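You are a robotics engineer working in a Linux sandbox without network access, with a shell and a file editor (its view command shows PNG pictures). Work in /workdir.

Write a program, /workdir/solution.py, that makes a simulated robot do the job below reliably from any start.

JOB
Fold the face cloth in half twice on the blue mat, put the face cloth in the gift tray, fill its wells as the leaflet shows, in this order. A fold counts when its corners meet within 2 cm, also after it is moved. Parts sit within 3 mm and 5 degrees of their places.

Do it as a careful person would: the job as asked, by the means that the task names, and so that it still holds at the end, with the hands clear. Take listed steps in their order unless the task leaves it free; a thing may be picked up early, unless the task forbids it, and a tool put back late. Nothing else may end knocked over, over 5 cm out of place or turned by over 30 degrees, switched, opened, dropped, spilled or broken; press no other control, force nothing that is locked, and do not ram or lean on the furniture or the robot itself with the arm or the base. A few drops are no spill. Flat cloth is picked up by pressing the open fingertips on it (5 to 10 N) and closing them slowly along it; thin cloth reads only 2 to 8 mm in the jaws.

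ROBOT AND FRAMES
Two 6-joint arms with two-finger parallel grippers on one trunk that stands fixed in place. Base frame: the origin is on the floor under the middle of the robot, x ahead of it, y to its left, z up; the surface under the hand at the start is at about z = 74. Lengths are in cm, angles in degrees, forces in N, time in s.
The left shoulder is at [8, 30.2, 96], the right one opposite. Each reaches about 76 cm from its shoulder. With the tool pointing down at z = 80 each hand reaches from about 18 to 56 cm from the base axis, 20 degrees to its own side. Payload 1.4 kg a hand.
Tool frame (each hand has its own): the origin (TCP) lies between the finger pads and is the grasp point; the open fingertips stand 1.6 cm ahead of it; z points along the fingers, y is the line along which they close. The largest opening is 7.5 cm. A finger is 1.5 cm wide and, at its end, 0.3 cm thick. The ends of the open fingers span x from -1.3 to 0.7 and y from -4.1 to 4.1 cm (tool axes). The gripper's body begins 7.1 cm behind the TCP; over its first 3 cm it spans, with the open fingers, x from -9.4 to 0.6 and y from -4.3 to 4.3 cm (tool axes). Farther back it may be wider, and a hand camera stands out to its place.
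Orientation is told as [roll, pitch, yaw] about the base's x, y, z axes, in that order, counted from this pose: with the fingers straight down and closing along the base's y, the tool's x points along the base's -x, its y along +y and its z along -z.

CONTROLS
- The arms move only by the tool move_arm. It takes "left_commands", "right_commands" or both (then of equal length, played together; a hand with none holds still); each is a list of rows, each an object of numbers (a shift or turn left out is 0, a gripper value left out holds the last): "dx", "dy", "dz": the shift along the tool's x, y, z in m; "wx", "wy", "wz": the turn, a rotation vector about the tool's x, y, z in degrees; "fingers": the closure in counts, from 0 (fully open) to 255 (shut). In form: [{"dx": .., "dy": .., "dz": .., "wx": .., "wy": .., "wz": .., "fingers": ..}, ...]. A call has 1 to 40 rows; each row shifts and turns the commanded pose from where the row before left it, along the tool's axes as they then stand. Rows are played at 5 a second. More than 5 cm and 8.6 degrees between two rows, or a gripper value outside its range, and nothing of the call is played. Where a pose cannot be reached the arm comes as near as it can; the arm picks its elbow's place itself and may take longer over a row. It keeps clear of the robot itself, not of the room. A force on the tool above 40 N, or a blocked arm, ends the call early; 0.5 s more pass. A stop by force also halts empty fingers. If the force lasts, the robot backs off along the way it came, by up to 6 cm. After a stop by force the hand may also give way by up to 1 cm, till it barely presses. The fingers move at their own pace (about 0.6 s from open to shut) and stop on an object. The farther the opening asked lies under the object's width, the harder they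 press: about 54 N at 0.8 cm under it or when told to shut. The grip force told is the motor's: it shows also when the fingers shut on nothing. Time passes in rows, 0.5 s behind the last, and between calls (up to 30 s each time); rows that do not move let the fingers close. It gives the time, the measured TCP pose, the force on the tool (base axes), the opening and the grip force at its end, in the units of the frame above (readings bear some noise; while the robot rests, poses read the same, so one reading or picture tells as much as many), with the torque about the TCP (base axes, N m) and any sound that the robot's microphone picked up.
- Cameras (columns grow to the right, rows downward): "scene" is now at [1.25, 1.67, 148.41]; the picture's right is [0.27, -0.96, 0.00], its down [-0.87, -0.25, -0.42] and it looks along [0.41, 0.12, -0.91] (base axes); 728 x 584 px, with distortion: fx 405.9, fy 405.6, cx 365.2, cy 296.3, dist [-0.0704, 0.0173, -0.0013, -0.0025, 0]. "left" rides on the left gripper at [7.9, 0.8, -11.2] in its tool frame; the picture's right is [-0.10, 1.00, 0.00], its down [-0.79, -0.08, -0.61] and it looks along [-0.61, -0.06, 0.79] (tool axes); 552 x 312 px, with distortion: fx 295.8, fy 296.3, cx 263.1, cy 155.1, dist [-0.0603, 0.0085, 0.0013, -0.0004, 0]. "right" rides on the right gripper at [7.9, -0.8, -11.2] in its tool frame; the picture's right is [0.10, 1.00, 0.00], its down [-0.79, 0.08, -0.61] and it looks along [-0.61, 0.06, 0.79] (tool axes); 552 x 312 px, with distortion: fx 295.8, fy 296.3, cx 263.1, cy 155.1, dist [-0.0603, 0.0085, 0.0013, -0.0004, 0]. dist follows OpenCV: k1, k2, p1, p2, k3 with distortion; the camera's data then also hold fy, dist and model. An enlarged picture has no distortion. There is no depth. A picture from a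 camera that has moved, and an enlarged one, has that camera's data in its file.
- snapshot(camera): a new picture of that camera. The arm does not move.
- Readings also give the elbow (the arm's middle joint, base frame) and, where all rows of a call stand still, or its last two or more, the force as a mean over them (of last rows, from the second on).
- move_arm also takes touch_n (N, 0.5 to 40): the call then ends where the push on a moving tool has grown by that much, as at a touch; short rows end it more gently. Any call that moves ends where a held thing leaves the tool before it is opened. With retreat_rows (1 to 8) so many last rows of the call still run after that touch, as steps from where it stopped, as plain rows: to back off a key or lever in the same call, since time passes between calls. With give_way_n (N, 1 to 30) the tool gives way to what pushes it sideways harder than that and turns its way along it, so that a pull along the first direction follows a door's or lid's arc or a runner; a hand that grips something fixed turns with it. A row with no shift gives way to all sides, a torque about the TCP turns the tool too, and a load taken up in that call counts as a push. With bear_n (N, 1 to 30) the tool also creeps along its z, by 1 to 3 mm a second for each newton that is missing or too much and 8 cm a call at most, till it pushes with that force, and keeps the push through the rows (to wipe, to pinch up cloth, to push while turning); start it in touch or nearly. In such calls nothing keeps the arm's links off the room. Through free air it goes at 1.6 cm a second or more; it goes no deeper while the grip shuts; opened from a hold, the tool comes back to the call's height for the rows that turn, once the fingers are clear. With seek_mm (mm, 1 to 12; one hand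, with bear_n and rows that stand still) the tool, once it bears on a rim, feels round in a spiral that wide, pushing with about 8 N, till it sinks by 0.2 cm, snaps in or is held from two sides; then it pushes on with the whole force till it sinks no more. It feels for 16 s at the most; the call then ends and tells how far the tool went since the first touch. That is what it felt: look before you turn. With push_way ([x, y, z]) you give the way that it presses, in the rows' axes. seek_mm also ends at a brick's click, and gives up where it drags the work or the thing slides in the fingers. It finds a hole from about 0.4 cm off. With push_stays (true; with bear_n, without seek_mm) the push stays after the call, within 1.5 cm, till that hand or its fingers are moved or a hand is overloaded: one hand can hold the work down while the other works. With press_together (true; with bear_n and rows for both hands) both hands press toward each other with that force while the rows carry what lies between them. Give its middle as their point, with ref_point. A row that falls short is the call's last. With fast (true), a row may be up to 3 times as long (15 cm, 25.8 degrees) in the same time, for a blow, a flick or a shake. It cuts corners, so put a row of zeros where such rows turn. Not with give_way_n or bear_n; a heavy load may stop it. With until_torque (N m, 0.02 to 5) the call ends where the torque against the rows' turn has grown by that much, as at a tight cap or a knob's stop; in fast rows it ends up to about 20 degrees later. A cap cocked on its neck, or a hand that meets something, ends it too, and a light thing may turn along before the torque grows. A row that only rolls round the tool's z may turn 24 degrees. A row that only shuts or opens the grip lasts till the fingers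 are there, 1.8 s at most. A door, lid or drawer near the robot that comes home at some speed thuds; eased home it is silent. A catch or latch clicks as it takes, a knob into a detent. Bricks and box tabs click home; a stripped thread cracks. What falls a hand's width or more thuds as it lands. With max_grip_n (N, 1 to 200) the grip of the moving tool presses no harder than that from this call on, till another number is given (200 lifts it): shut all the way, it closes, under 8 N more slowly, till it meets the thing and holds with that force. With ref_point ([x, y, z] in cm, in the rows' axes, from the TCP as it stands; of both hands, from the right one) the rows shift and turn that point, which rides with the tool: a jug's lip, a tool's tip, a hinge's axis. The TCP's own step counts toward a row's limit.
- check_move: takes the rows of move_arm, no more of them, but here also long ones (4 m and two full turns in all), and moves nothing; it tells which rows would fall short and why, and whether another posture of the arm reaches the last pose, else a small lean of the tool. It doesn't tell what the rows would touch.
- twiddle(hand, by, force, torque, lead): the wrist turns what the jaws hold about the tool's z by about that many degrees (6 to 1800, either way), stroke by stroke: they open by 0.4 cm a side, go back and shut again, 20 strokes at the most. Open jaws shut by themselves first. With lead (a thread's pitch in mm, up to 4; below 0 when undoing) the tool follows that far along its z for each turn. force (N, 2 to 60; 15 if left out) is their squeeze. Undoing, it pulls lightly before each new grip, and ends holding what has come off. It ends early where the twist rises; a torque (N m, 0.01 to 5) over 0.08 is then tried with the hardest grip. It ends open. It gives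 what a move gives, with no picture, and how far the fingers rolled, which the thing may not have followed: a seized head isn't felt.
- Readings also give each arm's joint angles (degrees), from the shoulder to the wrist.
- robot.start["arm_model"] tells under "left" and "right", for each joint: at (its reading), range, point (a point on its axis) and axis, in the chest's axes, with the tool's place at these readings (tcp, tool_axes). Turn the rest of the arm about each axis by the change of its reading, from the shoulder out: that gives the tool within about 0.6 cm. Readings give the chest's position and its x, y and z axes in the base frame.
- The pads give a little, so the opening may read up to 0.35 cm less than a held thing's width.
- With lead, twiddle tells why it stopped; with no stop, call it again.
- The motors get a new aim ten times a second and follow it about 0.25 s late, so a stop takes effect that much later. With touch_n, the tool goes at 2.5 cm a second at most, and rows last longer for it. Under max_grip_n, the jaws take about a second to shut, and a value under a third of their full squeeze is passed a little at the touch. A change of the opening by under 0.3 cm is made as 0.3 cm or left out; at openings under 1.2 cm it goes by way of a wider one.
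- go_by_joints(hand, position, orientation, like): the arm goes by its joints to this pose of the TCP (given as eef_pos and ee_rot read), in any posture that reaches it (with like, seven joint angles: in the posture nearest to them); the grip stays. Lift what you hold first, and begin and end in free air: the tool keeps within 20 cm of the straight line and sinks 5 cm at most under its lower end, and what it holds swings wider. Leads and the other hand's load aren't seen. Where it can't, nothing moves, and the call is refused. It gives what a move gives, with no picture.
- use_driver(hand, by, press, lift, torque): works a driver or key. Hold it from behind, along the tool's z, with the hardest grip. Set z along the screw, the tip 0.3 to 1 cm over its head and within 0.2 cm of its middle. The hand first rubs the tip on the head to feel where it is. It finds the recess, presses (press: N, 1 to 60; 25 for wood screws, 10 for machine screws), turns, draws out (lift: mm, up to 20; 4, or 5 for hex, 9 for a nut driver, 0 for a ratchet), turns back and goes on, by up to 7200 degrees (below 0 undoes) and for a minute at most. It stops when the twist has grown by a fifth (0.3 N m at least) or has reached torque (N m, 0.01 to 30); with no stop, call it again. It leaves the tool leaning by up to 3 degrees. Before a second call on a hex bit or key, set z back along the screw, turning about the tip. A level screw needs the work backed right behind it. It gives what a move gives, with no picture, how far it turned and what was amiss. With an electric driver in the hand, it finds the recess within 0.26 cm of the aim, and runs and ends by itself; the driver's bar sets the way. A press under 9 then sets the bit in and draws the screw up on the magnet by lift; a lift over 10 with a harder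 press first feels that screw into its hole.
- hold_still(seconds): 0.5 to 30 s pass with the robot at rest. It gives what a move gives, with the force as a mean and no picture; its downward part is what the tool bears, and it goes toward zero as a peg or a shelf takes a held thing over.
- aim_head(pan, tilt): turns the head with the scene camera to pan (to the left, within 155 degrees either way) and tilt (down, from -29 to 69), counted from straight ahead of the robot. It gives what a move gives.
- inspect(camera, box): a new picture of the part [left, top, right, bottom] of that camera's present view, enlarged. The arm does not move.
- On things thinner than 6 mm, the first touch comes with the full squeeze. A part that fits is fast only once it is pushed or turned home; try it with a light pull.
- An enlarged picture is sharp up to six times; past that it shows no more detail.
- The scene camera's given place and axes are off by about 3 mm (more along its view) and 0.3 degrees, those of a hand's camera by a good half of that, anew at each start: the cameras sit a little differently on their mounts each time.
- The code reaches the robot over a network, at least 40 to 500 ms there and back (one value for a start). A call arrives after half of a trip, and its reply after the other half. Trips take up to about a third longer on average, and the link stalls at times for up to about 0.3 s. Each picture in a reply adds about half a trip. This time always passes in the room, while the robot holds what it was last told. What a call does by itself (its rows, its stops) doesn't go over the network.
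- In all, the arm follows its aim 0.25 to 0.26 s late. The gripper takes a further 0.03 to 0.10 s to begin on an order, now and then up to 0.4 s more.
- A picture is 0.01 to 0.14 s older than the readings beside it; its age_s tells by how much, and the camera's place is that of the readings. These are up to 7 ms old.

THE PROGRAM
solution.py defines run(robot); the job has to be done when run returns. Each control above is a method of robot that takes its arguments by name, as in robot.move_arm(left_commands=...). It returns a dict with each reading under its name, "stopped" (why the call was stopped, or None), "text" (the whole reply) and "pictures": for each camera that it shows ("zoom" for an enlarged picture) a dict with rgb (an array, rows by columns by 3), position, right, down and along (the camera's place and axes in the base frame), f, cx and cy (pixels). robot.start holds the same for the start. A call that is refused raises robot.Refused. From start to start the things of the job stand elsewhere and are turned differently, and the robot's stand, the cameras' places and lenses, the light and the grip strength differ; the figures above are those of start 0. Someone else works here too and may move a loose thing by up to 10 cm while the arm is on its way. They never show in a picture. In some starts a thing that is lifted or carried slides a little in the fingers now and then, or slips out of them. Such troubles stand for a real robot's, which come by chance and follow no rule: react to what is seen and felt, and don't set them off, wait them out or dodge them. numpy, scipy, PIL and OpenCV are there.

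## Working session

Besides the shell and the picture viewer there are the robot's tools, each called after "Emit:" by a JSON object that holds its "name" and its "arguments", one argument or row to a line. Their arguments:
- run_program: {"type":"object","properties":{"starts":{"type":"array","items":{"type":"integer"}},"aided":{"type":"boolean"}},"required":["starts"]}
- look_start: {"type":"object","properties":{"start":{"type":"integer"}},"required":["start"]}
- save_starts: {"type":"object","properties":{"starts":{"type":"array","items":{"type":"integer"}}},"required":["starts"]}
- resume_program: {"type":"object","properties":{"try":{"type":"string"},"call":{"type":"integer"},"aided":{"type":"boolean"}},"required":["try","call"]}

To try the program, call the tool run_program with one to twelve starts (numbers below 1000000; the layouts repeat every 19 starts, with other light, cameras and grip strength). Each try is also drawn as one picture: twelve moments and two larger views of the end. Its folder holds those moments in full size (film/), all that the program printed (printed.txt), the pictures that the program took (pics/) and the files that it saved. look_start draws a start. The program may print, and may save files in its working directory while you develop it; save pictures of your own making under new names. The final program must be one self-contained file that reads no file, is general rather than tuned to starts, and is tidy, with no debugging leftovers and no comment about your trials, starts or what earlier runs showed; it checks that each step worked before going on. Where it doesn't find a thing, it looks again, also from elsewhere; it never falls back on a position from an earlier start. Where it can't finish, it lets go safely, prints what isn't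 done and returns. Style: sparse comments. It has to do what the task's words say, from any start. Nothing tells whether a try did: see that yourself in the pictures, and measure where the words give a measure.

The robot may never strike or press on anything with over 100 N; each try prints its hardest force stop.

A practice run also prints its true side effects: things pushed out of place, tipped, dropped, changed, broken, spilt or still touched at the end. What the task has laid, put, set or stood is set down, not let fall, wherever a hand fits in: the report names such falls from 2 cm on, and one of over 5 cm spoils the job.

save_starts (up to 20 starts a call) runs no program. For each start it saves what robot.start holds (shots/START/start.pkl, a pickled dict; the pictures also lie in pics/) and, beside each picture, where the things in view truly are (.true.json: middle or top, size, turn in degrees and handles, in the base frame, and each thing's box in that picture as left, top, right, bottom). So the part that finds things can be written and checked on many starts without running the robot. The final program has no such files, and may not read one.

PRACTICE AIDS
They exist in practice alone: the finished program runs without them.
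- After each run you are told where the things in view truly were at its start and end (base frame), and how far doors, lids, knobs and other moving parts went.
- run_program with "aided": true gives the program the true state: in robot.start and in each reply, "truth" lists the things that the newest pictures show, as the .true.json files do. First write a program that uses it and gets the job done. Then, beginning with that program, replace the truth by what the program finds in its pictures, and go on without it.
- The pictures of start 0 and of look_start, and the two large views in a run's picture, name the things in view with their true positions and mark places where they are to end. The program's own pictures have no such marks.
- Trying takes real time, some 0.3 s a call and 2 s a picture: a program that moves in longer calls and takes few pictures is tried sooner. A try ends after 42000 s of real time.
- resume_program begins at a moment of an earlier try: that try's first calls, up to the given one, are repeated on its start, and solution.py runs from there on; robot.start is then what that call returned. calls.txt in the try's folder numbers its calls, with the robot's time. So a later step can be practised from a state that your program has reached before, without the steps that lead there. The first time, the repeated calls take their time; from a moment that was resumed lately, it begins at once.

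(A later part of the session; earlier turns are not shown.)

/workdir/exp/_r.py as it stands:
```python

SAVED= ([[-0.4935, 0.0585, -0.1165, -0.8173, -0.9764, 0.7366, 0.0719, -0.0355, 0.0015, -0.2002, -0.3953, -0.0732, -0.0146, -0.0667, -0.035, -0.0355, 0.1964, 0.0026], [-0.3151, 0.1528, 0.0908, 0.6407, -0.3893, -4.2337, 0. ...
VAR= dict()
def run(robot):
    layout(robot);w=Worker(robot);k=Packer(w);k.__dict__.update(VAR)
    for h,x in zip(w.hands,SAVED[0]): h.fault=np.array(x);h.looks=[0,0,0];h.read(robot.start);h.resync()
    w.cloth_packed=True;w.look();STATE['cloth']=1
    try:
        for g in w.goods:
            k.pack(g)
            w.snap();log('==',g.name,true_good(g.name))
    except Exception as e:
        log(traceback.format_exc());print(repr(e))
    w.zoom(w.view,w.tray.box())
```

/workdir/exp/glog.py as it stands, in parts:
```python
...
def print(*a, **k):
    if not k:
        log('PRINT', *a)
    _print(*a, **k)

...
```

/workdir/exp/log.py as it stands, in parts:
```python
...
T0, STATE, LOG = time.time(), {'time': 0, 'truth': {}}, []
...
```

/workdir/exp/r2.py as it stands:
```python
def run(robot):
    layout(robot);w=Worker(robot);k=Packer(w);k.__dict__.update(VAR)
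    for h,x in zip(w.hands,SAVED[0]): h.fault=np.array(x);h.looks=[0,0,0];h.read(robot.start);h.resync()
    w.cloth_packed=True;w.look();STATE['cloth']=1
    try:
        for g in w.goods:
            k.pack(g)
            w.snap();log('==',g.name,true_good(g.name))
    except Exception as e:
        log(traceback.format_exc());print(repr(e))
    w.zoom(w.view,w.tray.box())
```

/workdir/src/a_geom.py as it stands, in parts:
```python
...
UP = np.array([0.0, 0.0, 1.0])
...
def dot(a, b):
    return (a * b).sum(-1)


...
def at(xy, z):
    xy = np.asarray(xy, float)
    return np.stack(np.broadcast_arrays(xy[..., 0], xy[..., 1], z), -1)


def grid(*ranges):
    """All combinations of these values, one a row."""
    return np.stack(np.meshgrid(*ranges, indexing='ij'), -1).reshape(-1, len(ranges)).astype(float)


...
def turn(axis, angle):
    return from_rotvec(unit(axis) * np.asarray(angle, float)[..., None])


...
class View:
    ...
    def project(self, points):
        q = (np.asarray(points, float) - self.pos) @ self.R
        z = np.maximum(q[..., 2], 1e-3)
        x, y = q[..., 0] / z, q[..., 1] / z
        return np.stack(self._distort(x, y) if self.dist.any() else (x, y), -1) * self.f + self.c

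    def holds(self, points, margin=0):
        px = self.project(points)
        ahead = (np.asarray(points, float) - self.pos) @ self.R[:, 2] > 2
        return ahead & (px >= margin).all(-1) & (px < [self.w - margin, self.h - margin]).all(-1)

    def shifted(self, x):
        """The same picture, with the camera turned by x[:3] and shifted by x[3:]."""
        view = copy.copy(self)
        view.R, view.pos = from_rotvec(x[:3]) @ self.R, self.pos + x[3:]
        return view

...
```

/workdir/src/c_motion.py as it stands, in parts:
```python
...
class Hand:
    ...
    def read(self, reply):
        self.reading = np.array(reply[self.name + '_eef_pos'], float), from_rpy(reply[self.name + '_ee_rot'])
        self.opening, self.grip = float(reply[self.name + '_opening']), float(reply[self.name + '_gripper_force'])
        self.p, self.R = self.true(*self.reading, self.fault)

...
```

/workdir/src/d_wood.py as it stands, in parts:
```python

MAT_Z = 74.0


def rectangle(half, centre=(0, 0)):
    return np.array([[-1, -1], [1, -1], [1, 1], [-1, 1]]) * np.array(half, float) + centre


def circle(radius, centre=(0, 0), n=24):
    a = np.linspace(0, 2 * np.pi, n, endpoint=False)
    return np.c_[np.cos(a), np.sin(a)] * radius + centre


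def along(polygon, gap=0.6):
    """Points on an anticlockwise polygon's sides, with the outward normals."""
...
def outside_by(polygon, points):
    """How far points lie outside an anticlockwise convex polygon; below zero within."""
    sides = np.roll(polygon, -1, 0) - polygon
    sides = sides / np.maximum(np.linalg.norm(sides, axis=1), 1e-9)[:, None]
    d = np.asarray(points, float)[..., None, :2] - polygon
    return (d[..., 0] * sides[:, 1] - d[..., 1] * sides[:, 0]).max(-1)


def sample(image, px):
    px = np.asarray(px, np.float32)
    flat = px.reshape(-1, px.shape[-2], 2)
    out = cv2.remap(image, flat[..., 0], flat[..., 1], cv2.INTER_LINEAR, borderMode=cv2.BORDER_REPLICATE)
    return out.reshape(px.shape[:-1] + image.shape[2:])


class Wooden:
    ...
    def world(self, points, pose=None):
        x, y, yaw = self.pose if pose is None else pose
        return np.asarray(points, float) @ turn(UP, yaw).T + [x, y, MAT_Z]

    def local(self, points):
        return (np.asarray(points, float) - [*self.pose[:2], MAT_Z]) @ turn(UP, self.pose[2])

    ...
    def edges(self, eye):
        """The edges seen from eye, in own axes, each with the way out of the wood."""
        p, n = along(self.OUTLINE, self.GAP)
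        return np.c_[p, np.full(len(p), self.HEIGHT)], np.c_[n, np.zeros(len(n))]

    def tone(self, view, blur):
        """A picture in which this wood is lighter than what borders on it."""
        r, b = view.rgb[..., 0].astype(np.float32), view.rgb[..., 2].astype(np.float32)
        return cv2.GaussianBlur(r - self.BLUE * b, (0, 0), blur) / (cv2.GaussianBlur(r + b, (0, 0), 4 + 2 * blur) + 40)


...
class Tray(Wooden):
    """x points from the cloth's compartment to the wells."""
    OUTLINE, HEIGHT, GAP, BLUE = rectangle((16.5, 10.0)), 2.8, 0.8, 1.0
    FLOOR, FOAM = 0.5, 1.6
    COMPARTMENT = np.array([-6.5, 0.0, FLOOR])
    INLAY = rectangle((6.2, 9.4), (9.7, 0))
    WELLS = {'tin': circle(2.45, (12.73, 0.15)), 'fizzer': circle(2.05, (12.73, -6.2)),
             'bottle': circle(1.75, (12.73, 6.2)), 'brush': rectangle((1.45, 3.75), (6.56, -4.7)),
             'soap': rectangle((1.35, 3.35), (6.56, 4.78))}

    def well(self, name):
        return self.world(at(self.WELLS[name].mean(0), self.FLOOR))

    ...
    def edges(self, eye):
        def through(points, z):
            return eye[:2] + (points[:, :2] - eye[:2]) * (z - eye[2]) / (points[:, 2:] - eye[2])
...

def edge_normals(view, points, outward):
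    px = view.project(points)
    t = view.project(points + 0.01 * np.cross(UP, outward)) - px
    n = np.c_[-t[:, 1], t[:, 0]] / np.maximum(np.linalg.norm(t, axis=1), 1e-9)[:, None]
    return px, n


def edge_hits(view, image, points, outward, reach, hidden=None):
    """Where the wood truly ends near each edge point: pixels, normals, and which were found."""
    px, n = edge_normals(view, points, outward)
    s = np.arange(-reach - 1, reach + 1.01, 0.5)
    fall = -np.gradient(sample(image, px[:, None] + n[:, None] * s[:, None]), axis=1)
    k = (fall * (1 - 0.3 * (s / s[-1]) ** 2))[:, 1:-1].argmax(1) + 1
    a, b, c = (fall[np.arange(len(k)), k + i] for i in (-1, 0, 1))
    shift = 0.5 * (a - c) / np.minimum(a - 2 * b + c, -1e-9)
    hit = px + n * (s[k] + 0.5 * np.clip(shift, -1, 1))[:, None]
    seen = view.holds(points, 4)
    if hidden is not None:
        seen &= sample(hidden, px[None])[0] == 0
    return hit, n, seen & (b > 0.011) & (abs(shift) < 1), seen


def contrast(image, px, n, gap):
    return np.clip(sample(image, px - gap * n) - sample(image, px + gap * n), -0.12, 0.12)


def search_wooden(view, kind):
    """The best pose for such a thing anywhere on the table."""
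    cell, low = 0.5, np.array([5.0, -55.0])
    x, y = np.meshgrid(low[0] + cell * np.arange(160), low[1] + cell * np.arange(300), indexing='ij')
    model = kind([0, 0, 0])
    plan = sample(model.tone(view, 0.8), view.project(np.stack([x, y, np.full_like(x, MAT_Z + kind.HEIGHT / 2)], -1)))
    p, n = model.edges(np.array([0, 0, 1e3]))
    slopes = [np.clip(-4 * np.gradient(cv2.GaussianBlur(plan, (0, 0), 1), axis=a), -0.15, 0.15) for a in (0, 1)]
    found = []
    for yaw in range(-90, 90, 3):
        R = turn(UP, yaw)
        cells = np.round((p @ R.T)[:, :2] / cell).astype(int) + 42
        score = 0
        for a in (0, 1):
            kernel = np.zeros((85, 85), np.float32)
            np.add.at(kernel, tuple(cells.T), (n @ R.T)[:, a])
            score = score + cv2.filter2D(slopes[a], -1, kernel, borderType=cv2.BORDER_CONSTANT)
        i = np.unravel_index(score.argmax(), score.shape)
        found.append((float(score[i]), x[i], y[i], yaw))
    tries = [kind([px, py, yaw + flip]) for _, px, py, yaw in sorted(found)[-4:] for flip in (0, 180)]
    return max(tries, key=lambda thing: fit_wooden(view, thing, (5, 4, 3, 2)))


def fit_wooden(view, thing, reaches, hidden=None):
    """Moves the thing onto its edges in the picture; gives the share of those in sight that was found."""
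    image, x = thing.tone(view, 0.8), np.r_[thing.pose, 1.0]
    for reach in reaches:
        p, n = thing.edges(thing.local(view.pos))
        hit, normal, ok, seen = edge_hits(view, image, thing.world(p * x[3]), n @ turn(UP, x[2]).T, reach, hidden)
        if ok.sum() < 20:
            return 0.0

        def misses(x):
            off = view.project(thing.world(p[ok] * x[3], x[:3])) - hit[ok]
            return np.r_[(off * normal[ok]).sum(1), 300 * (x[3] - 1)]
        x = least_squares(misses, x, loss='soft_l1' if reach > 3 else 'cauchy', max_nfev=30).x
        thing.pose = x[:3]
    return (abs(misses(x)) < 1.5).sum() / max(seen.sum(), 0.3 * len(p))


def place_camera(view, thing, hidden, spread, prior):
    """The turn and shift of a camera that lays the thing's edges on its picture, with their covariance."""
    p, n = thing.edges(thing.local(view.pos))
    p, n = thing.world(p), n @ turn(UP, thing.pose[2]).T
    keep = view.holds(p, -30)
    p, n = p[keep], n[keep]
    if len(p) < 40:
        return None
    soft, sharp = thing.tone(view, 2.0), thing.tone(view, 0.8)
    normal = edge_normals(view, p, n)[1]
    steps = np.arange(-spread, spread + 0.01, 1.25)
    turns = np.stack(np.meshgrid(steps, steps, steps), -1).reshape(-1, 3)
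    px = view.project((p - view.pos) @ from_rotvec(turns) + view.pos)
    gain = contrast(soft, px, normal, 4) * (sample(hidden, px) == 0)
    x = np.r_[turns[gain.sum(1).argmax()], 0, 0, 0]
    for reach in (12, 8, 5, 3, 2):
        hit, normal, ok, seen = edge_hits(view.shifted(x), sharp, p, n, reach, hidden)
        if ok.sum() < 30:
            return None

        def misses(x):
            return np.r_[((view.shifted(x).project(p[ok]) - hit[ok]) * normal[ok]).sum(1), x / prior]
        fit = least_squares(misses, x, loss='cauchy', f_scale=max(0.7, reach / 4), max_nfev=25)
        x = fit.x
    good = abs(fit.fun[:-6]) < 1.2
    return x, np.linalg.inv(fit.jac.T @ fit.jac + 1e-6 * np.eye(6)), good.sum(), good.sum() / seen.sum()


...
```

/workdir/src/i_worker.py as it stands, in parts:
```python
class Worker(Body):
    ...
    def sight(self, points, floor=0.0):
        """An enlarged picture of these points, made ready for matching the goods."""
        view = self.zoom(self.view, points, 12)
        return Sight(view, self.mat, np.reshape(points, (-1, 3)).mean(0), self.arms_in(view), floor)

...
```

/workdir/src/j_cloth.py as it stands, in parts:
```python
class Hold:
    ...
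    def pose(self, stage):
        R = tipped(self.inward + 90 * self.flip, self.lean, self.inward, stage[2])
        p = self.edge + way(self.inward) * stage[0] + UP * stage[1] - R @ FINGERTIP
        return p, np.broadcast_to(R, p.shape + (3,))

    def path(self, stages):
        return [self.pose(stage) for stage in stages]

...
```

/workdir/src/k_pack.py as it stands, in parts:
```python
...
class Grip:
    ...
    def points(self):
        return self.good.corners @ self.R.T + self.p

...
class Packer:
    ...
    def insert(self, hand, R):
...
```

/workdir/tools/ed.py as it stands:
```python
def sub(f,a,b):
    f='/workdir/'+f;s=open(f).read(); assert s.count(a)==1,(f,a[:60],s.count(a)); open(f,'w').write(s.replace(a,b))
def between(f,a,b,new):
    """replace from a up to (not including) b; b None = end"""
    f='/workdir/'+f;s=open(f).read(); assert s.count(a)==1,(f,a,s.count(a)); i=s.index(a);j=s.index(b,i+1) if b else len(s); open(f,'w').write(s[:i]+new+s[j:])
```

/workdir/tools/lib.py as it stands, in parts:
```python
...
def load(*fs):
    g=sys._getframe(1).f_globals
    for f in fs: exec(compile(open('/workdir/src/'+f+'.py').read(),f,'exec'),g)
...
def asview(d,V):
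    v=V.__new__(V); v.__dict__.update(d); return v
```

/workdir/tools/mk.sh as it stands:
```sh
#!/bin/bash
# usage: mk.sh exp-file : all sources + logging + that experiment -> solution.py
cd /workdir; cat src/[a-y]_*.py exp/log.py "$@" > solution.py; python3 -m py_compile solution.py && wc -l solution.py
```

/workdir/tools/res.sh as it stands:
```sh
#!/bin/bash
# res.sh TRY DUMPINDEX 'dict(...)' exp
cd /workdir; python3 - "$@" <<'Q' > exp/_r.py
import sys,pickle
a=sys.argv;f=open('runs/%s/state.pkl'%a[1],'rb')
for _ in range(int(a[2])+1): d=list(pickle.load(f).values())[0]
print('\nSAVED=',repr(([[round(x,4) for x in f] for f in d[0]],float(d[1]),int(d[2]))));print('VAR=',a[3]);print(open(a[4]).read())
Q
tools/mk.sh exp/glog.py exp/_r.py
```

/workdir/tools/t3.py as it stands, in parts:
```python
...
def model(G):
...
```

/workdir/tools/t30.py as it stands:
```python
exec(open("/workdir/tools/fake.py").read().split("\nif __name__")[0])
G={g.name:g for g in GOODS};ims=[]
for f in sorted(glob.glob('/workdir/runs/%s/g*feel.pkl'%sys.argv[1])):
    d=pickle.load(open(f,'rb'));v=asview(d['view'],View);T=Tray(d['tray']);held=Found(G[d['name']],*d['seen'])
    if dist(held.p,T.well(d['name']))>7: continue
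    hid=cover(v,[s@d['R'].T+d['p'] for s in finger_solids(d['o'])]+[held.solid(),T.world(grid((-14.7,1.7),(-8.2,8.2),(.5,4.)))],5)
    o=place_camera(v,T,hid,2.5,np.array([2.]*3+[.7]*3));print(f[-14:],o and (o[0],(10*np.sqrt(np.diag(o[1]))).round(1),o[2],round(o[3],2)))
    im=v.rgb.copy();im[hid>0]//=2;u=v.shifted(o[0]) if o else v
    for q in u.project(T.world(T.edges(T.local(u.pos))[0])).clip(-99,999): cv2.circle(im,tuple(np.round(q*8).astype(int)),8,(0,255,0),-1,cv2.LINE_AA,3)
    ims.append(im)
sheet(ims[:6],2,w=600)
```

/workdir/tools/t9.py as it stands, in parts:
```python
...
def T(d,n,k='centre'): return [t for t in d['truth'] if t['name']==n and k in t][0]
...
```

View /workdir/pics/a.png

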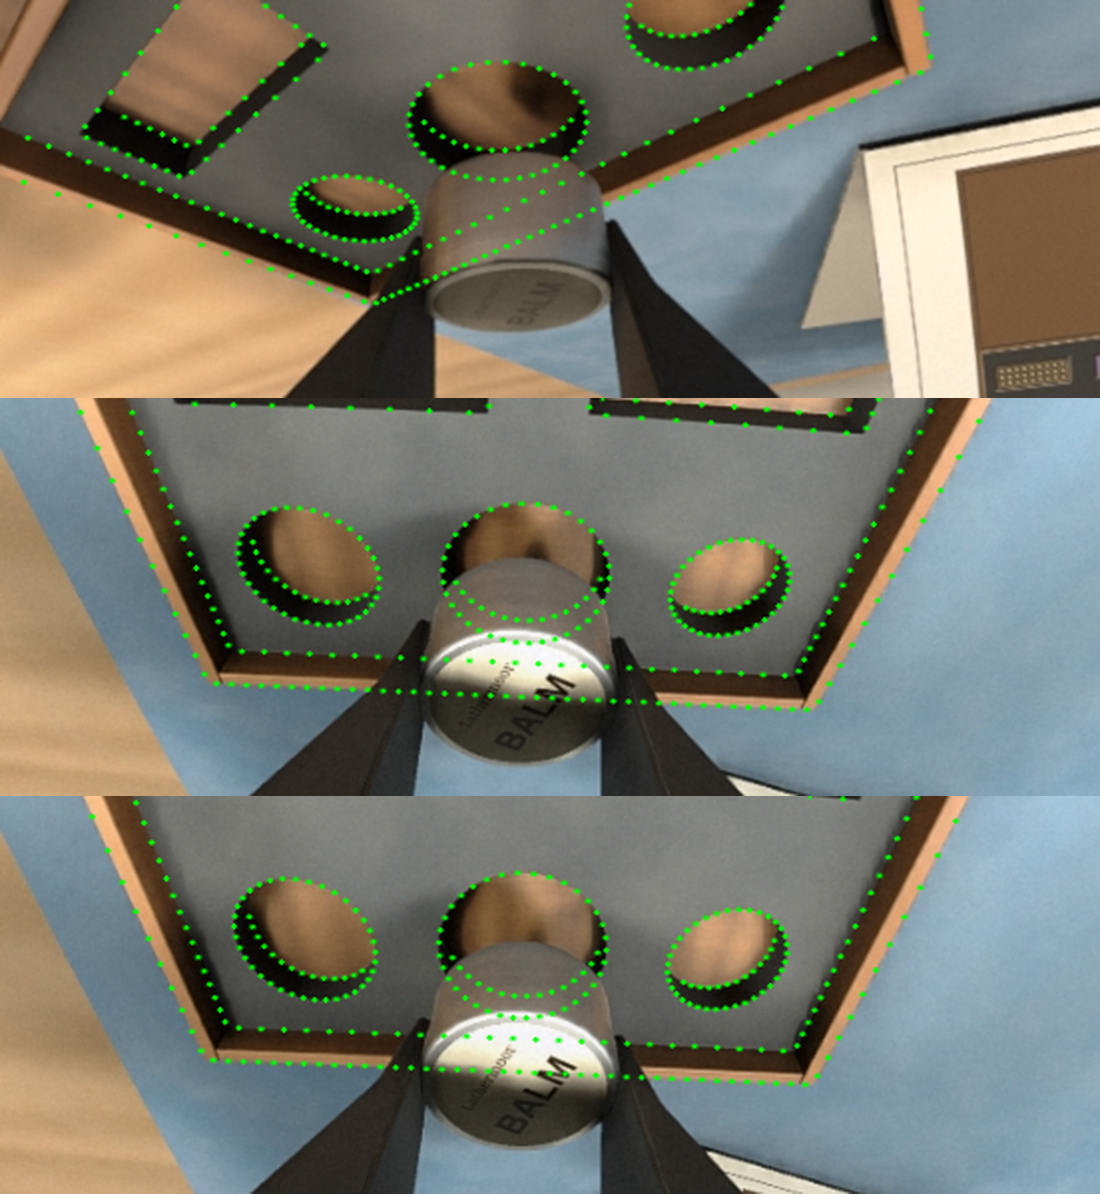

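```bash
cd /workdir; python3 - <<'Q'
import sys; sys.path.insert(0,'tools')
from ed import *
f='src/d_wood.py'
sub(f,'''        """The edges seen from eye, in own axes, each with the way out of the wood."""
        p, n = along(self.OUTLINE, self.GAP)
        return np.c_[p, np.full(len(p), self.HEIGHT)], np.c_[n, np.zeros(len(n))]

    def tone(self, view, blur):
        """A picture in which this wood is lighter than what borders on it."""
        r, b = view.rgb[..., 0].astype(np.float32), view.rgb[..., 2].astype(np.float32)
        return cv2.GaussianBlur(r - self.BLUE * b, (0, 0), blur) / (cv2.GaussianBlur(r + b, (0, 0), 4 + 2 * blur) + 40)
''','''        """The edges seen from eye, in own axes: points, the way in which the tone falls, and which tone that is."""
        p, n = along(self.OUTLINE, self.GAP)
        return at(p, self.HEIGHT), at(n, 0), np.tile(WOOD, (len(p), 1))

    def tones(self, view, blur):
        """Two pictures: one in which this wood is lighter than what borders on it, and the plain lightness."""
        r, b = view.rgb[..., 0].astype(np.float32), view.rgb[..., 2].astype(np.float32)
        both = cv2.GaussianBlur(np.dstack([r - self.BLUE * b, 0.35 * (r + b)]), (0, 0), blur)
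        return both / (cv2.GaussianBlur(r + b, (0, 0), 4 + 2 * blur)[..., None] + 40)
''')
sub(f,"MAT_Z = 74.0\n","MAT_Z = 74.0\nWOOD, LIGHT = np.eye(2)\n")
between(f,"    FLOOR, FOAM = 0.5, 1.6","    def well(self",'''    FLOOR, FOAM = 0.52, 1.68
    COMPARTMENT = np.array([-6.5, 0.0, FLOOR])
    INLAY = rectangle((6.25, 9.5), (9.75, 0))
    WELLS = {'tin': circle(2.45, (12.72, 0.2)), 'fizzer': circle(2.05, (12.72, -6.11)),
             'bottle': circle(1.75, (12.72, 6.22)), 'brush': rectangle((1.45, 3.75), (6.6, -4.6)),
             'soap': rectangle((1.35, 3.35), (6.6, 4.8))}

''')
between(f,"        def through(points, z):","def edge_normals",'''        def depth_in(hole, points, z):
            """How far inside the hole the sight lines to these points cross that level."""
            return -outside_by(hole, eye[:2] + (points[:, :2] - eye[:2]) * (z - eye[2]) / (points[:, 2:] - eye[2]))

        def add(p, n, tone, seen):
            found.append((p[seen], at(n, 0)[seen], np.tile(tone, (seen.sum(), 1))))
        found = [super().edges(eye)]
        p, n, _ = found[0]
        add(at(p, 0), n, WOOD, dot(eye - p, n) > 0.2 * eye[2])
        p, n = along(self.INLAY)
        for z, other in ((self.FOAM, self.HEIGHT), (self.HEIGHT, self.FOAM)):
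            add(at(p, z), -n, WOOD, depth_in(self.INLAY, at(p, z), other) > 0.03)
        for well in self.WELLS.values():
            p, n = along(well)
            floor, rim = at(p, self.FLOOR), at(p, self.FOAM)
            clear, depth = depth_in(self.INLAY, rim, self.HEIGHT) > 0.15, depth_in(well, rim, self.FLOOR)
            add(floor, n, WOOD, (depth_in(well, floor, self.FOAM) > 0.03) & (depth_in(self.INLAY, floor, self.HEIGHT) > 0.15))
            add(rim, n, WOOD, clear & (depth > 0.03))
            add(rim, -n, LIGHT, clear & (depth < -0.2))
        return [np.vstack(part) for part in zip(*found)]


''')
sub(f,'''def edge_hits(view, image, points, outward, reach, hidden=None):
    """Where the wood truly ends near each edge point: pixels, normals, and which were found."""''','''def edge_hits(view, tones, points, outward, which, reach, hidden=None):
    """Where the edge truly is near each of its points: pixels, normals, which were found, and which are in sight."""''')
sub(f,"np.gradient(sample(image, px[:, None] + n[:, None] * s[:, None]), axis=1)","np.gradient(dot(sample(tones, px[:, None] + n[:, None] * s[:, None]), which[:, None]), axis=1)")
between(f,"def contrast(image","def search_wooden","")
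sub(f,"plan = sample(model.tone(view, 0.8), view.project(np.stack([x, y, np.full_like(x, MAT_Z + kind.HEIGHT / 2)], -1)))\n    p, n = model","plan = sample(model.tones(view, 0.8)[..., 0].copy(), view.project(at(np.dstack([x, y]), MAT_Z + kind.HEIGHT / 2)))\n    p, n, _ = model")
sub(f,"image, x = thing.tone(view, 0.8)","tones, x = thing.tones(view, 0.8)")
sub(f,'''        p, n = thing.edges(thing.local(view.pos))
        hit, normal, ok, seen = edge_hits(view, image, thing.world(p * x[3]), n @ turn(UP, x[2]).T, reach, hidden)''','''        p, n, which = thing.edges(thing.local(view.pos))
        hit, normal, ok, seen = edge_hits(view, tones, thing.world(p * x[3]), n @ turn(UP, x[2]).T, which, reach, hidden)''')
sub(f,'''    p, n = thing.edges(thing.local(view.pos))
    p, n = thing.world(p), n @ turn(UP, thing.pose[2]).T
    keep = view.holds(p, -30)
    p, n = p[keep], n[keep]
''','''    p, n, which = thing.edges(thing.local(view.pos))
    keep = view.holds(thing.world(p), -30)
    p, n, which = thing.world(p[keep]), n[keep] @ turn(UP, thing.pose[2]).T, which[keep]
''')
sub(f,"soft, sharp = thing.tone(view, 2.0), thing.tone(view, 0.8)","soft, sharp = thing.tones(view, 2.0), thing.tones(view, 0.8)")
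sub(f,"    turns = np.stack(np.meshgrid(steps, steps, steps), -1).reshape(-1, 3)\n","    turns = grid(steps, steps, steps)\n")
sub(f,"gain = contrast(soft, px, normal, 4) * (sample(hidden, px) == 0)","gain = dot(sample(soft, px - 4 * normal) - sample(soft, px + 4 * normal), which).clip(-0.12, 0.12) * (sample(hidden, px) == 0)")
sub(f,"edge_hits(view.shifted(x), sharp, p, n, reach, hidden)","edge_hits(view.shifted(x), sharp, p, n, which, reach, hidden)")
Q
python3 tools/t30.py 022_start1
cat > tools/t32.py <<'Q'
exec(open("/workdir/tools/fake.py").read().split("\nif __name__")[0])
np.set_printoptions(precision=2,suppress=True,linewidth=200)
for n in range(19):
    d=pickle.load(open(f'data/survey{n}.pkl','rb'));v=asview(d['scene'],View);T0=Tray(d['wood'][0]);z=asview(d['gift tray'],View)
    t=time.time();T=search_wooden(v,Tray);t=time.time()-t;a=T.pose.copy();s=fit_wooden(z,T,(10,6,4,3,2))
    B=search_wooden(v,Board)
    print(n,a-T0.pose,T.pose-T0.pose,'%.2f %.1fs'%(s,t),B.pose-d['wood'][1])
Q
python3 tools/t32.py
```

```text
/g004_feel.pkl (array([-0.4, -0.2, -0.4, -0. ,  0.3, -0.2]), array([1.7, 2.3, 2. , 0.7, 0.7, 0.6]), np.int64(153), np.float64(0.85))
/g008_feel.pkl (array([-0.2,  0.4,  0.1,  0.1, -0. , -0. ]), array([2.3, 2.4, 1.6, 0.6, 0.9, 0.4]), np.int64(163), np.float64(0.93))
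/g012_feel.pkl (array([-0.2,  0.1,  0.1, -0. ,  0. , -0. ]), array([2.7, 3.3, 2. , 0.9, 1.2, 0.5]), np.int64(141), np.float64(0.94))
0 [ 0.02  0.04 -0.09] [-0.03 -0.03 -0.07] 0.98 0.9s [0.06 0.12 0.14]
1 [ 0.08  0.1  -0.25] [-0.02 -0.02 -0.05] 0.90 0.9s [ 0.09  0.17 -0.07]
2 [ 0.03  0.05 -0.08] [-0.04 -0.01 -0.06] 0.91 0.9s [0.05 0.1  0.03]
3 [ 0.02  0.08 -0.03] [-0.03  0.01 -0.03] 0.99 0.9s [0.06 0.11 0.04]
4 [ 0.03  0.03 -0.12] [-0.02 -0.01 -0.03] 0.96 0.8s [0.05 0.11 0.04]
5 [-0.01  0.08  0.  ] [-0.04 -0.01 -0.02] 0.99 0.8s [0.06 0.11 0.17]
6 [-0.01  0.07 -0.12] [-0.04 -0.04  0.01] 0.95 0.9s [0.08 0.16 0.01]
7 [-0.01  0.08 -0.17] [-0.03 -0.02 -0.06] 1.00 1.0s [ 0.06  0.08 -0.  ]
8 [-0.05  0.17 -0.38] [-0.03 -0.02 -0.06] 0.99 1.0s [ 0.11  0.18 -0.03]
9 [0.05 0.08 0.05] [-0.03  0.01 -0.04] 0.95 1.0s [0.08 0.13 0.04]
10 [ 0.02  0.08 -0.04] [-0.05 -0.   -0.07] 1.00 0.8s [0.09 0.19 0.06]
11 [0.09 0.04 0.01] [ 0.03 -0.09  0.21] 0.87 0.8s [0.08 0.17 0.07]
12 [ 0.03  0.06 -0.05] [-0.03 -0.02 -0.08] 0.98 0.7s [0.07 0.13 0.03]
13 [ 0.02  0.08 -0.2 ] [-0.03 -0.02 -0.05] 0.94 1.1s [0.06 0.11 0.03]
14 [ 0.01  0.11 -0.34] [-0.02 -0.01 -0.06] 0.98 0.7s [0.05 0.1  0.03]
15 [ 0.01  0.06 -0.07] [-0.03 -0.01 -0.07] 1.00 0.8s [0.06 0.14 0.12]
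16 [ 0.01  0.06 -0.13] [ 0.02 -0.06  0.1 ] 0.93 1.1s [0.4  0.07 0.86]
17 [ 0.02  0.05 -0.08] [-0.04 -0.   -0.08] 0.88 1.0s [0.06 0.11 0.08]
18 [ 0.02  0.05 -0.1 ] [-0.03 -0.   -0.07] 0.97 0.8s [0.06 0.11 0.07]
```

```bash
cd /workdir
tools/res.sh 019_start1 2 'dict()' exp/r2.py; wc -l solution.py
```

```text
2048 solution.py
2048 solution.py
```

Emit:
{"name": "resume_program", "arguments": {
  "try": "019_start1",
  "call": 110,
  "aided": true
}}

```text
start 1: the program ran to its end; ended at 828 s after 321 calls; force stops 0; side effects: gift soap is still touched; picture: runs/023_start1/film.png
truly, at the start (base frame, cm): face cloth middle [34.3, 17.5, 76.2], its own corners [[35.4, 25.1, 74.8], [28.9, 17.5, 74.3], [34.0, 3.3, 74.3], [42.2, 24.9, 74.4]], 33% lying open; blue mat top [52.2, 22.0, 74.0], turned 90.0 degrees; gift tray top [28.3, -13.9, 74.5], turned 93.0 degrees; gift tray middle [34.8, -13.6, 75.4], turned -87.0 degrees; bath oil bottle middle [30.9, 39.8, 77.8], turned 45.0 degrees; balm tin middle [29.3, 50.2, 76.3], turned 160.0 degrees; bath fizzer middle [21.6, 63.4, 76.5], turned 139.0 degrees; lilac soap middle [44.6, 64.3, 77.2], turned 126.0 degrees; nail brush middle [42.6, 43.8, 76.4], turned 56.0 degrees; goods board middle [33.0, 55.0, 74.4], turned -90.0 degrees
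truly, at the end (base frame, cm): face cloth middle [28.3, -12.8, 75.8], its own corners [[22.4, -19.3, 76.5], [22.6, -19.5, 74.8], [23.5, -20.4, 75.4], [22.1, -20.7, 75.9]], 27% lying open; blue mat top [52.2, 22.0, 74.0], turned 90.0 degrees; gift tray top [28.3, -14.0, 74.5], turned 93.0 degrees; gift tray middle [34.7, -13.7, 75.4], turned -87.0 degrees; bath oil bottle middle [47.1, -6.8, 78.3], turned -44.0 degrees; balm tin middle [47.3, -12.8, 75.9], turned 113.0 degrees; bath fizzer middle [47.8, -19.1, 76.1], turned 91.0 degrees; lilac soap middle [33.3, -42.5, 87.4], turned 36.0 degrees; nail brush middle [42.0, -18.0, 76.6], turned 93.0 degrees; teal t-shirt middle [37.2, -79.0, 76.2], its own corners (two of the hem, then the upper outer ends) [[32.1, -81.3, 74.3], [37.6, -78.4, 74.2], [40.4, -85.2, 74.1], [32.8, -67.5, 74.1]], the middle of its top edge [41.7, -75.5, 74.2], 22% lying open; goods board middle [33.0, 55.0, 74.4], turned -90.0 degrees
the tin is not where it was; trying again
the tray is not where it was; trying again
the tray is not where it was; trying again
the tray is not where it was; trying again
the tray is not where it was; trying again
the tray is not where it was; trying again
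the tray is not where it was; trying again
the tray is not where it was; trying again
the tray is not where it was; trying again
the tray is not where it was; trying again
the tray is not where it was; trying again
the tray is not where it was; trying again
Mishap('the soap could not be got into its well')
```

```bash
cd /workdir; grep -v "^ *[0-9]*/ *[0-9]*    [0-9]*r  " runs/023_start1/log.txt | cut -c1-200 | head -120; mkdir -p data/r023; cp runs/023_start1/g*.pkl data/r023/
```

```text
 230/  45 PLAN tin [29.5 49.8 76.3] tilt 0 s1.36 [29.3 50.2 76.3] t0 y160.0 -> left yaw 0 lean 30 w4.6 fit 0.7 None
 254/  59     pick d[13 22  0] r[0 1 4] s0.43 [34.6 52.5 76.3] t0 y159.0
 254/  59 PRINT the tin is not where it was; trying again
 262/  87 PLAN tin [36.7 52.9 76.3] tilt 0 s1.36 [36.5 53.3 76.3] t0 y159.0 -> left yaw 0 lean 30 w4.6 fit 0.7 None
 276/ 103     pick d[ 2  0 -1] r[ 1  3 -1] s1.11 [36.5 53.3 76.3] t0 y159.0
 279/ 109     pick d[1 0 0] r[ 0  1 -1] s1.00 [36.5 53.3 76.3] t0 y159.0
 286/ 122    1r max_grip_n  l[36.3 53.  77.3] e[ 0  1 -1] Fz0 o4.48 [36.6 53.4 76.3] t0 y158.0
 294/ 146     feel d[-1  1  1] r[0 3 0] s0.99 [ 47.5 -12.4  79.8] t1 y113.0 WELL[0 4]
 294/ 146     tray x[-0.3 -0.2 -0.4 -0.   0.2 -0.1] sd[1.9 2.6 2.6 1.  0.5 0.7] n126 share0.83
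 294/ 146     well d[ -2  -1 -39] r[-1 -3  0] s0.00 [ 47.5 -12.4  79.8] t1 y113.0 WELL[0 4]
 299/ 160     feel d[-1  0  1] r[0 0 1] s1.01 [ 47.3 -12.2  77.3] t2 y113.0 WELL[-2  6]
 299/ 160     tray x[-0.  -0.1 -0.1  0.1  0.3 -0.2] sd[1.3 2.1 1.4 0.5 0.3 0.5] n126 share0.74
 299/ 160     well d[  0  -2 -13] r[ 0 -1  0] s0.00 [ 47.3 -12.2  77.3] t2 y113.0 WELL[-2  6]
 306/ 175    14r bear_n  l[ 47.3 -12.8  77.3] e[0 0 0] Fz6 o4.48 [ 47.7 -12.7  76.3] t4 y113.0 WELL[2 1]
 317/ 203 == tin [ 47.4 -12.5  75.9] t0 y113.0 WELL[-1  3]
 317/ 216 PLAN fizzer [21.8 62.9 76.5] tilt 0 s1.37 [21.6 63.4 76.5] t0 y139.0 -> left yaw 0 lean 40 w3.8 fit 0.7 None
 328/ 232     pick d[5 0 0] r[-1 -1 -1] s1.16 [21.6 63.4 76.5] t0 y139.0
 332/ 239     pick d[1 0 0] r[0 1 1] s1.10 [21.6 63.4 76.5] t0 y139.0
 339/ 254    1r max_grip_n  l[21.6 62.9 77.2] e[ 0  0 -1] Fz1 o3.67 [21.6 63.4 76.5] t0 y139.0
 352/ 294     feel d[ 1  1 -2] r[0 1 0] s0.98 [ 47.6 -18.2  79.7] t1 y94.0 WELL[-2  9]
 352/ 294     tray x[-0.1 -0.  -0.5  0.2  0.4 -0.1] sd[2.7 2.7 4.2 1.  1.  0.8] n70 share0.65
 352/ 294     well d[  2  -6 -36] r[-1 -1  0] s0.00 [ 47.6 -18.2  79.7] t1 y94.0 WELL[-2  9]
 357/ 310     feel d[ 0  0 -2] r[ 0  0 -1] s0.72 [ 47.9 -18.8  77.8] t1 y95.0 WELL[1 3]
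 357/ 310     tray x[-0.  -0.1 -0.2  0.2  0.5 -0.2] sd[2.5 2.4 2.9 0.6 0.7 0.7] n72 share0.68
 357/ 310     well d[ -1  -2 -18] r[0 0 1] s0.00 [ 47.9 -18.8  77.8] t1 y95.0 WELL[1 3]
 365/ 334    14r bear_n  l[ 47.6 -19.4  77.3] e[0 0 0] Fz8 o3.65 [ 48.  -19.   76.7] t2 y94.0 WELL[2 1]
 378/ 359 == fizzer [ 47.8 -19.1  76.1] t0 y91.0 WELL[1 1]
 378/ 372 PLAN bottle [31.1 39.5 77.8] tilt 0 s1.20 [30.9 39.8 77.8] t0 y45.0 -> left yaw 45 lean 20 w3.2 fit 0.9 None
 390/ 389     pick d[-1  0 -1] r[ 0 -1  4] s1.07 [30.9 39.8 77.8] t0 y45.0
 393/ 396     pick d[0 2 0] r[1 0 2] s1.08 [30.9 39.8 77.8] t0 y45.0
 399/ 406    1r max_grip_n  l[30.7 39.3 78.5] e[1 0 0] Fz1 o3.10 [30.8 39.8 77.8] t0 y45.0
 405/ 428     feel d[-2  0  3] r[0 3 0] s1.10 [46.9 -6.7 81.7] t1 y-44.0 WELL[-2  2]
 405/ 428     tray x[-0.5 -0.4  0.1 -0.   0.1 -0.3] sd[2.1 3.4 1.7 1.1 0.4 1.1] n127 share0.83
 405/ 428     well d[ -1   2 -31] r[ 0 -2  0] s0.00 [46.9 -6.7 81.7] t1 y-44.0 WELL[-2  2]
 410/ 442     feel d[0 0 1] r[0 0 0] s1.12 [47.  -6.5 80.5] t2 y-44.0 WELL[-1  3]
 410/ 442     tray x[-0.4 -0.3  0.1 -0.   0.1 -0.2] sd[2.1 3.6 1.6 1.  0.3 1.1] n114 share0.74
 410/ 442     well d[ -1   1 -19] r[0 0 0] s0.00 [47.  -6.5 80.5] t2 y-44.0 WELL[-1  3]
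 419/ 463    14r bear_n  l[47.  -6.9 79. ] e[0 0 0] Fz6 o3.10 [47.1 -6.8 78.3] t1 y-44.0 WELL[0 0]
 430/ 487 == bottle [47.1 -6.8 78.3] t0 y-44.0 WELL[0 0]
 430/ 500 PLAN brush [42.9 43.5 76.3] tilt 10 s1.21 [42.6 43.8 76.4] t10 y56.0 -> left yaw 56 lean 10 w2.6 fit 0.8 [35.5  6.  75.8]
 442/ 521     pick d[-1  2 -1] r[-1  2  1] s1.14 [42.6 43.8 76.4] t10 y56.0
 445/ 527     pick d[ 1 -1  0] r[-1  1  1] s1.16 [42.6 43.8 76.4] t10 y56.0
 450/ 537    1r max_grip_n  l[42.8 43.2 76.9] e[1 0 0] Fz2 o2.56 [42.7 43.7 76.4] t10 y56.0
 455/ 554     feel d[-1 -1 -1] r[0 2 0] s1.17 [35.3  6.2 77.3] t2 y60.0
 460/ 568    6r bear_n  l[35.2  5.7 76.4] e[0 0 0] Fz3 o2.56 [35.3  6.2 75.9] t2 y61.0
 469/ 595 PLAN brush [35.7  5.8 75.7] tilt 0 s1.12 [35.2  6.1 75.7] t0 y61.0 -> right yaw 60 lean 0 w2.6 fit 0.8 None
 480/ 612     pick d[1 5 0] r[ 2  0 -1] s1.25 [35.2  6.1 75.7] t0 y61.0
 483/ 619     pick d[-1  2  0] r[ 1 -1  0] s1.26 [35.2  6.1 75.7] t0 y61.0
 491/ 635    1r max_grip_n  r[35.6  6.2 76.7] e[1 0 1] Fz0 o2.56 [35.3  6.5 76. ] t0 y60.0
 496/ 652     feel d[-4  0  1] r[0 5 0] s1.22 [ 41.3 -18.6  80.6] t1 y92.0 WELL[-2 -5]
 496/ 652     tray x[-1.   5.8 -0.5  2.   0.2  0.1] sd[2.6 9.6 1.6 3.3 0.7 0.6] n68 share0.58
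 496/ 652     well d[ -2   2 -39] r[ 6 -6 -2] s0.00 [ 41.3 -18.6  80.6] t1 y92.0 WELL[-2 -5]
 501/ 666     feel d[ 4  0 -2] r[-1 -1  0] s1.17 [ 41.3 -18.4  78.5] t9 y94.0 WELL[-2 -3]
 501/ 666     tray x[ 0.1  1.5  0.6  0.7 -0.2 -0.1] sd[2.5 5.8 1.5 1.8 0.4 1. ] n83 share0.74
 501/ 666     well d[  0   4 -18] r[-4  2  2] s0.00 [ 41.3 -18.4  78.5] t9 y94.0 WELL[-2 -3]
 510/ 690    14r bear_n  r[ 41.4 -18.4  77.8] e[0 0 0] Fz6 o2.56 [ 41.3 -17.9  77.5] t2 y92.0 WELL[-2  2]
 526/ 749    5r bear_n seek_mm  r[ 41.4 -18.2  77.2] e[0 0 0] Fz10 o2.56 [ 41.2 -17.7  77.5] t1 y92.0 WELL[-3  4]
 534/ 772 == brush [ 42.  -18.   76.6] t27 y93.0 WELL[5 0]
 534/ 782 PLAN soap [44.8 63.9 77.2] tilt 1 s1.22 [44.6 64.3 77.2] t0 y126.0 -> left yaw 396 lean 20 w6.4 fit 0.9 None
 544/ 796     pick d[2 1 0] r[0 0 1] s1.02 [44.6 64.3 77.2] t0 y126.0
 547/ 803     pick d[ 2 -1  0] r[0 0 0] s1.01 [44.6 64.3 77.2] t0 y126.0
 554/ 816    1r max_grip_n  l[44.8 63.7 78.9] e[1 2 2] Fz-0 o6.38 [44.7 64.4 77.4] t0 y126.0
 564/ 850     feel d[-2  0 -2] r[0 1 1] s1.03 [41.3 -8.3 80.4] t1 y92.0 WELL[3 3]
 564/ 850     tray x[-0.6 -0.1 -0.1 -0.1  0.1 -0.1] sd[3.  2.8 2.1 0.7 1.2 0.9] n68 share0.79
 564/ 850     well d[ -3  -3 -37] r[ 0 -1 -1] s0.00 [41.3 -8.3 80.4] t1 y92.0 WELL[3 3]
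 568/ 867     feel d[0 0 0] r[ 0 -1  0] s0.98 [41.2 -8.4 78.4] t0 y93.0 WELL[2 2]
 568/ 867     tray x[-0.5 -0.   0.1  0.1  0.3 -0.1] sd[3.  2.9 2.6 0.6 1.3 1.2] n45 share0.70
 568/ 867 PRINT the tray is not where it was; trying again
 584/ 928     feel d[0 0 0] r[0 1 0] s1.06 [40.9 -8.4 80.2] t0 y94.0 WELL[-1  2]
 584/ 928     tray x[-0.5 -0.3  0.  -0.1  0.1 -0.1] sd[3.  2.7 2.3 0.7 1.3 0.9] n60 share0.73
 584/ 928     well d[  1  -2 -34] r[0 0 1] s0.00 [40.9 -8.4 80.2] t0 y94.0 WELL[-1  2]
 589/ 943     feel d[0 0 0] r[ 0 -1  0] s0.94 [41.1 -8.3 78.2] t1 y93.0 WELL[1 3]
 589/ 943     tray x[-0.5 -0.2  0.3  0.1  0.2 -0.2] sd[2.9 2.9 2.6 0.6 1.3 1.2] n44 share0.72
 589/ 943 PRINT the tray is not where it was; trying again
 602/ 983     feel d[ 0 -1  0] r[0 2 0] s1.17 [32.1  9.2 78.3] t1 y120.0
 606/ 992    6r bear_n  l[31.8  8.8 77.6] e[0 0 0] Fz6 o6.38 [32.1  9.3 76.4] t1 y121.0
 615/1019 PLAN soap [32.3  9.  76.3] tilt 0 s1.22 [32.1  9.3 76.3] t0 y121.0 -> right yaw 121 lean 10 w2.4 fit 1.0 None
 628/1039     pick d[0 7 0] r[ 2 -2  1] s1.27 [32.1  9.3 76.3] t0 y121.0
 630/1044     pick d[-2  1  1] r[-1  0 -1] s1.22 [32.1  9.3 76.3] t0 y121.0
 637/1058    1r max_grip_n  r[32.3  9.3 77.9] e[-1  0 -1] Fz1 o2.38 [32.1  9.3 76.3] t0 y120.0
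 640/1070     feel d[ 1  1 -2] r[ 0 -1 -1] s1.30 [41.  -9.  80.1] t0 y93.0 WELL[ 0 -4]
 640/1070     tray x[ 1.   0.6  0.   0.3 -0.3 -0.7] sd[7.7 3.4 4.  1.6 1.8 1.5] n53 share0.83
 640/1070 PRINT the tray is not where it was; trying again
 653/1111     feel d[0 0 0] r[0 0 0] s1.32 [40.9 -8.9 80.2] t0 y92.0 WELL[-1 -3]
 653/1112     tray x[ 1.9  0.2  0.   0.2 -0.6 -0.7] sd[7.6 4.1 4.7 1.9 1.8 1.6] n51 share0.85
 653/1112 PRINT the tray is not where it was; trying again
 665/1149     feel d[0 0 0] r[0 0 0] s1.32 [41.  -8.8 80.5] t0 y91.0 WELL[ 0 -2]
 665/1150     tray x[ 1.5  0.4  0.1  0.2 -0.5 -0.6] sd[8.3 4.1 4.4 1.9 2.1 1.7] n54 share0.83
 665/1150 PRINT the tray is not where it was; trying again
 680/1204     feel d[0 0 0] r[0 0 0] s1.20 [32.5  9.1 77.9] t1 y120.0
 686/1217    6r bear_n  r[32.6  8.7 77.9] e[0 0 0] Fz5 o2.38 [32.3  8.7 76.3] t0 y120.0
 695/1246 PLAN soap [32.6  8.4 76.3] tilt 0 s1.22 [32.3  8.7 76.3] t0 y120.0 -> right yaw 120 lean 10 w2.4 fit 1.0 None
 708/1267     pick d[1 7 0] r[ 2 -1  2] s1.25 [32.3  8.7 76.3] t0 y120.0
 711/1274     pick d[-2  0  1] r[-1  0 -1] s1.22 [32.3  8.7 76.3] t0 y120.0
 718/1288    1r max_grip_n  r[32.6  8.9 77.9] e[ 0  2 -1] Fz-0 o2.38 [32.5  8.8 76.4] t1 y120.0
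 721/1304     feel d[ 0  1 -2] r[ 0 -1 -1] s1.30 [41.  -9.1 80.3] t1 y93.0 WELL[ 0 -5]
 721/1304     tray x[ 1.3  0.5  0.   0.3 -0.5 -0.7] sd[8.4 3.9 5.2 1.9 2.1 1.5] n53 share0.82
 721/1304 PRINT the tray is not where it was; trying again
 734/1358     feel d[0 0 0] r[0 0 0] s1.32 [40.9 -9.  80.4] t0 y92.0 WELL[-1 -4]
 734/1358     tray x[ 1.1  0.5  0.1  0.3 -0.3 -0.5] sd[9.9 4.4 4.7 2.  2.3 2.2] n52 share0.85
 734/1358 PRINT the tray is not where it was; trying again
 746/1405     feel d[0 0 0] r[0 0 0] s1.32 [40.9 -9.  80.6] t1 y91.0 WELL[-1 -4]
 746/1405     tray x[ 1.7  0.4  0.3  0.3 -0.5 -0.6] sd[7.1 4.3 5.  2.  1.7 1.6] n55 share0.87
 746/1405 PRINT the tray is not where it was; trying again
 759/1454     feel d[1 0 0] r[0 0 0] s1.21 [32.   8.9 77.9] t1 y120.0
 764/1470    6r bear_n  r[32.5  8.8 77.8] e[0 0 0] Fz5 o2.38 [32.2  8.8 76.3] t1 y120.0
 773/1506 PLAN soap [32.4  8.5 76.3] tilt 0 s1.22 [32.2  8.9 76.3] t0 y120.0 -> right yaw 120 lean 10 w2.4 fit 1.0 None
 786/1526     pick d[0 7 1] r[ 1 -1  1] s1.26 [32.2  8.9 76.3] t0 y120.0
 788/1531     pick d[-2  1  0] r[-1  0  0] s1.24 [32.2  8.9 76.3] t0 y120.0
 794/1542    1r max_grip_n  r[32.4  9.  77.8] e[-2  1 -2] Fz0 o2.38 [32.2  8.9 76.3] t0 y120.0
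 798/1553     feel d[ 0  0 -1] r[ 0 -1 -1] s1.31 [41.1 -9.1 80.1] t0 y93.0 WELL[ 1 -5]
 798/1553     tray x[ 1.4  0.5  0.1  0.3 -0.5 -0.7] sd[7.2 3.5 4.3 1.6 1.8 1.3] n52 share0.83
 798/1553 PRINT the tray is not where it was; trying again
 810/1590     feel d[0 0 0] r[0 0 0] s1.32 [41.1 -8.7 80.5] t0 y92.0 WELL[ 1 -1]
 810/1590     tray x[ 1.7  0.2 -0.1  0.1 -0.5 -0.7] sd[8.8 4.3 4.4 2.  2.1 1.8] n54 share0.84
 810/1590 PRINT the tray is not where it was; trying again
 822/1634     feel d[0 0 0] r[0 0 0] s1.32 [41.  -9.  80.6] t0 y92.0 WELL[ 0 -4]
 822/1634     tray x[ 1.2  0.6  0.3  0.3 -0.3 -0.5] sd[6.5 3.9 4.4 1.9 1.7 1.4] n59 share0.88
 822/1634 PRINT the tray is not where it was; trying again
 828/1650 Traceback (most recent call last):
```

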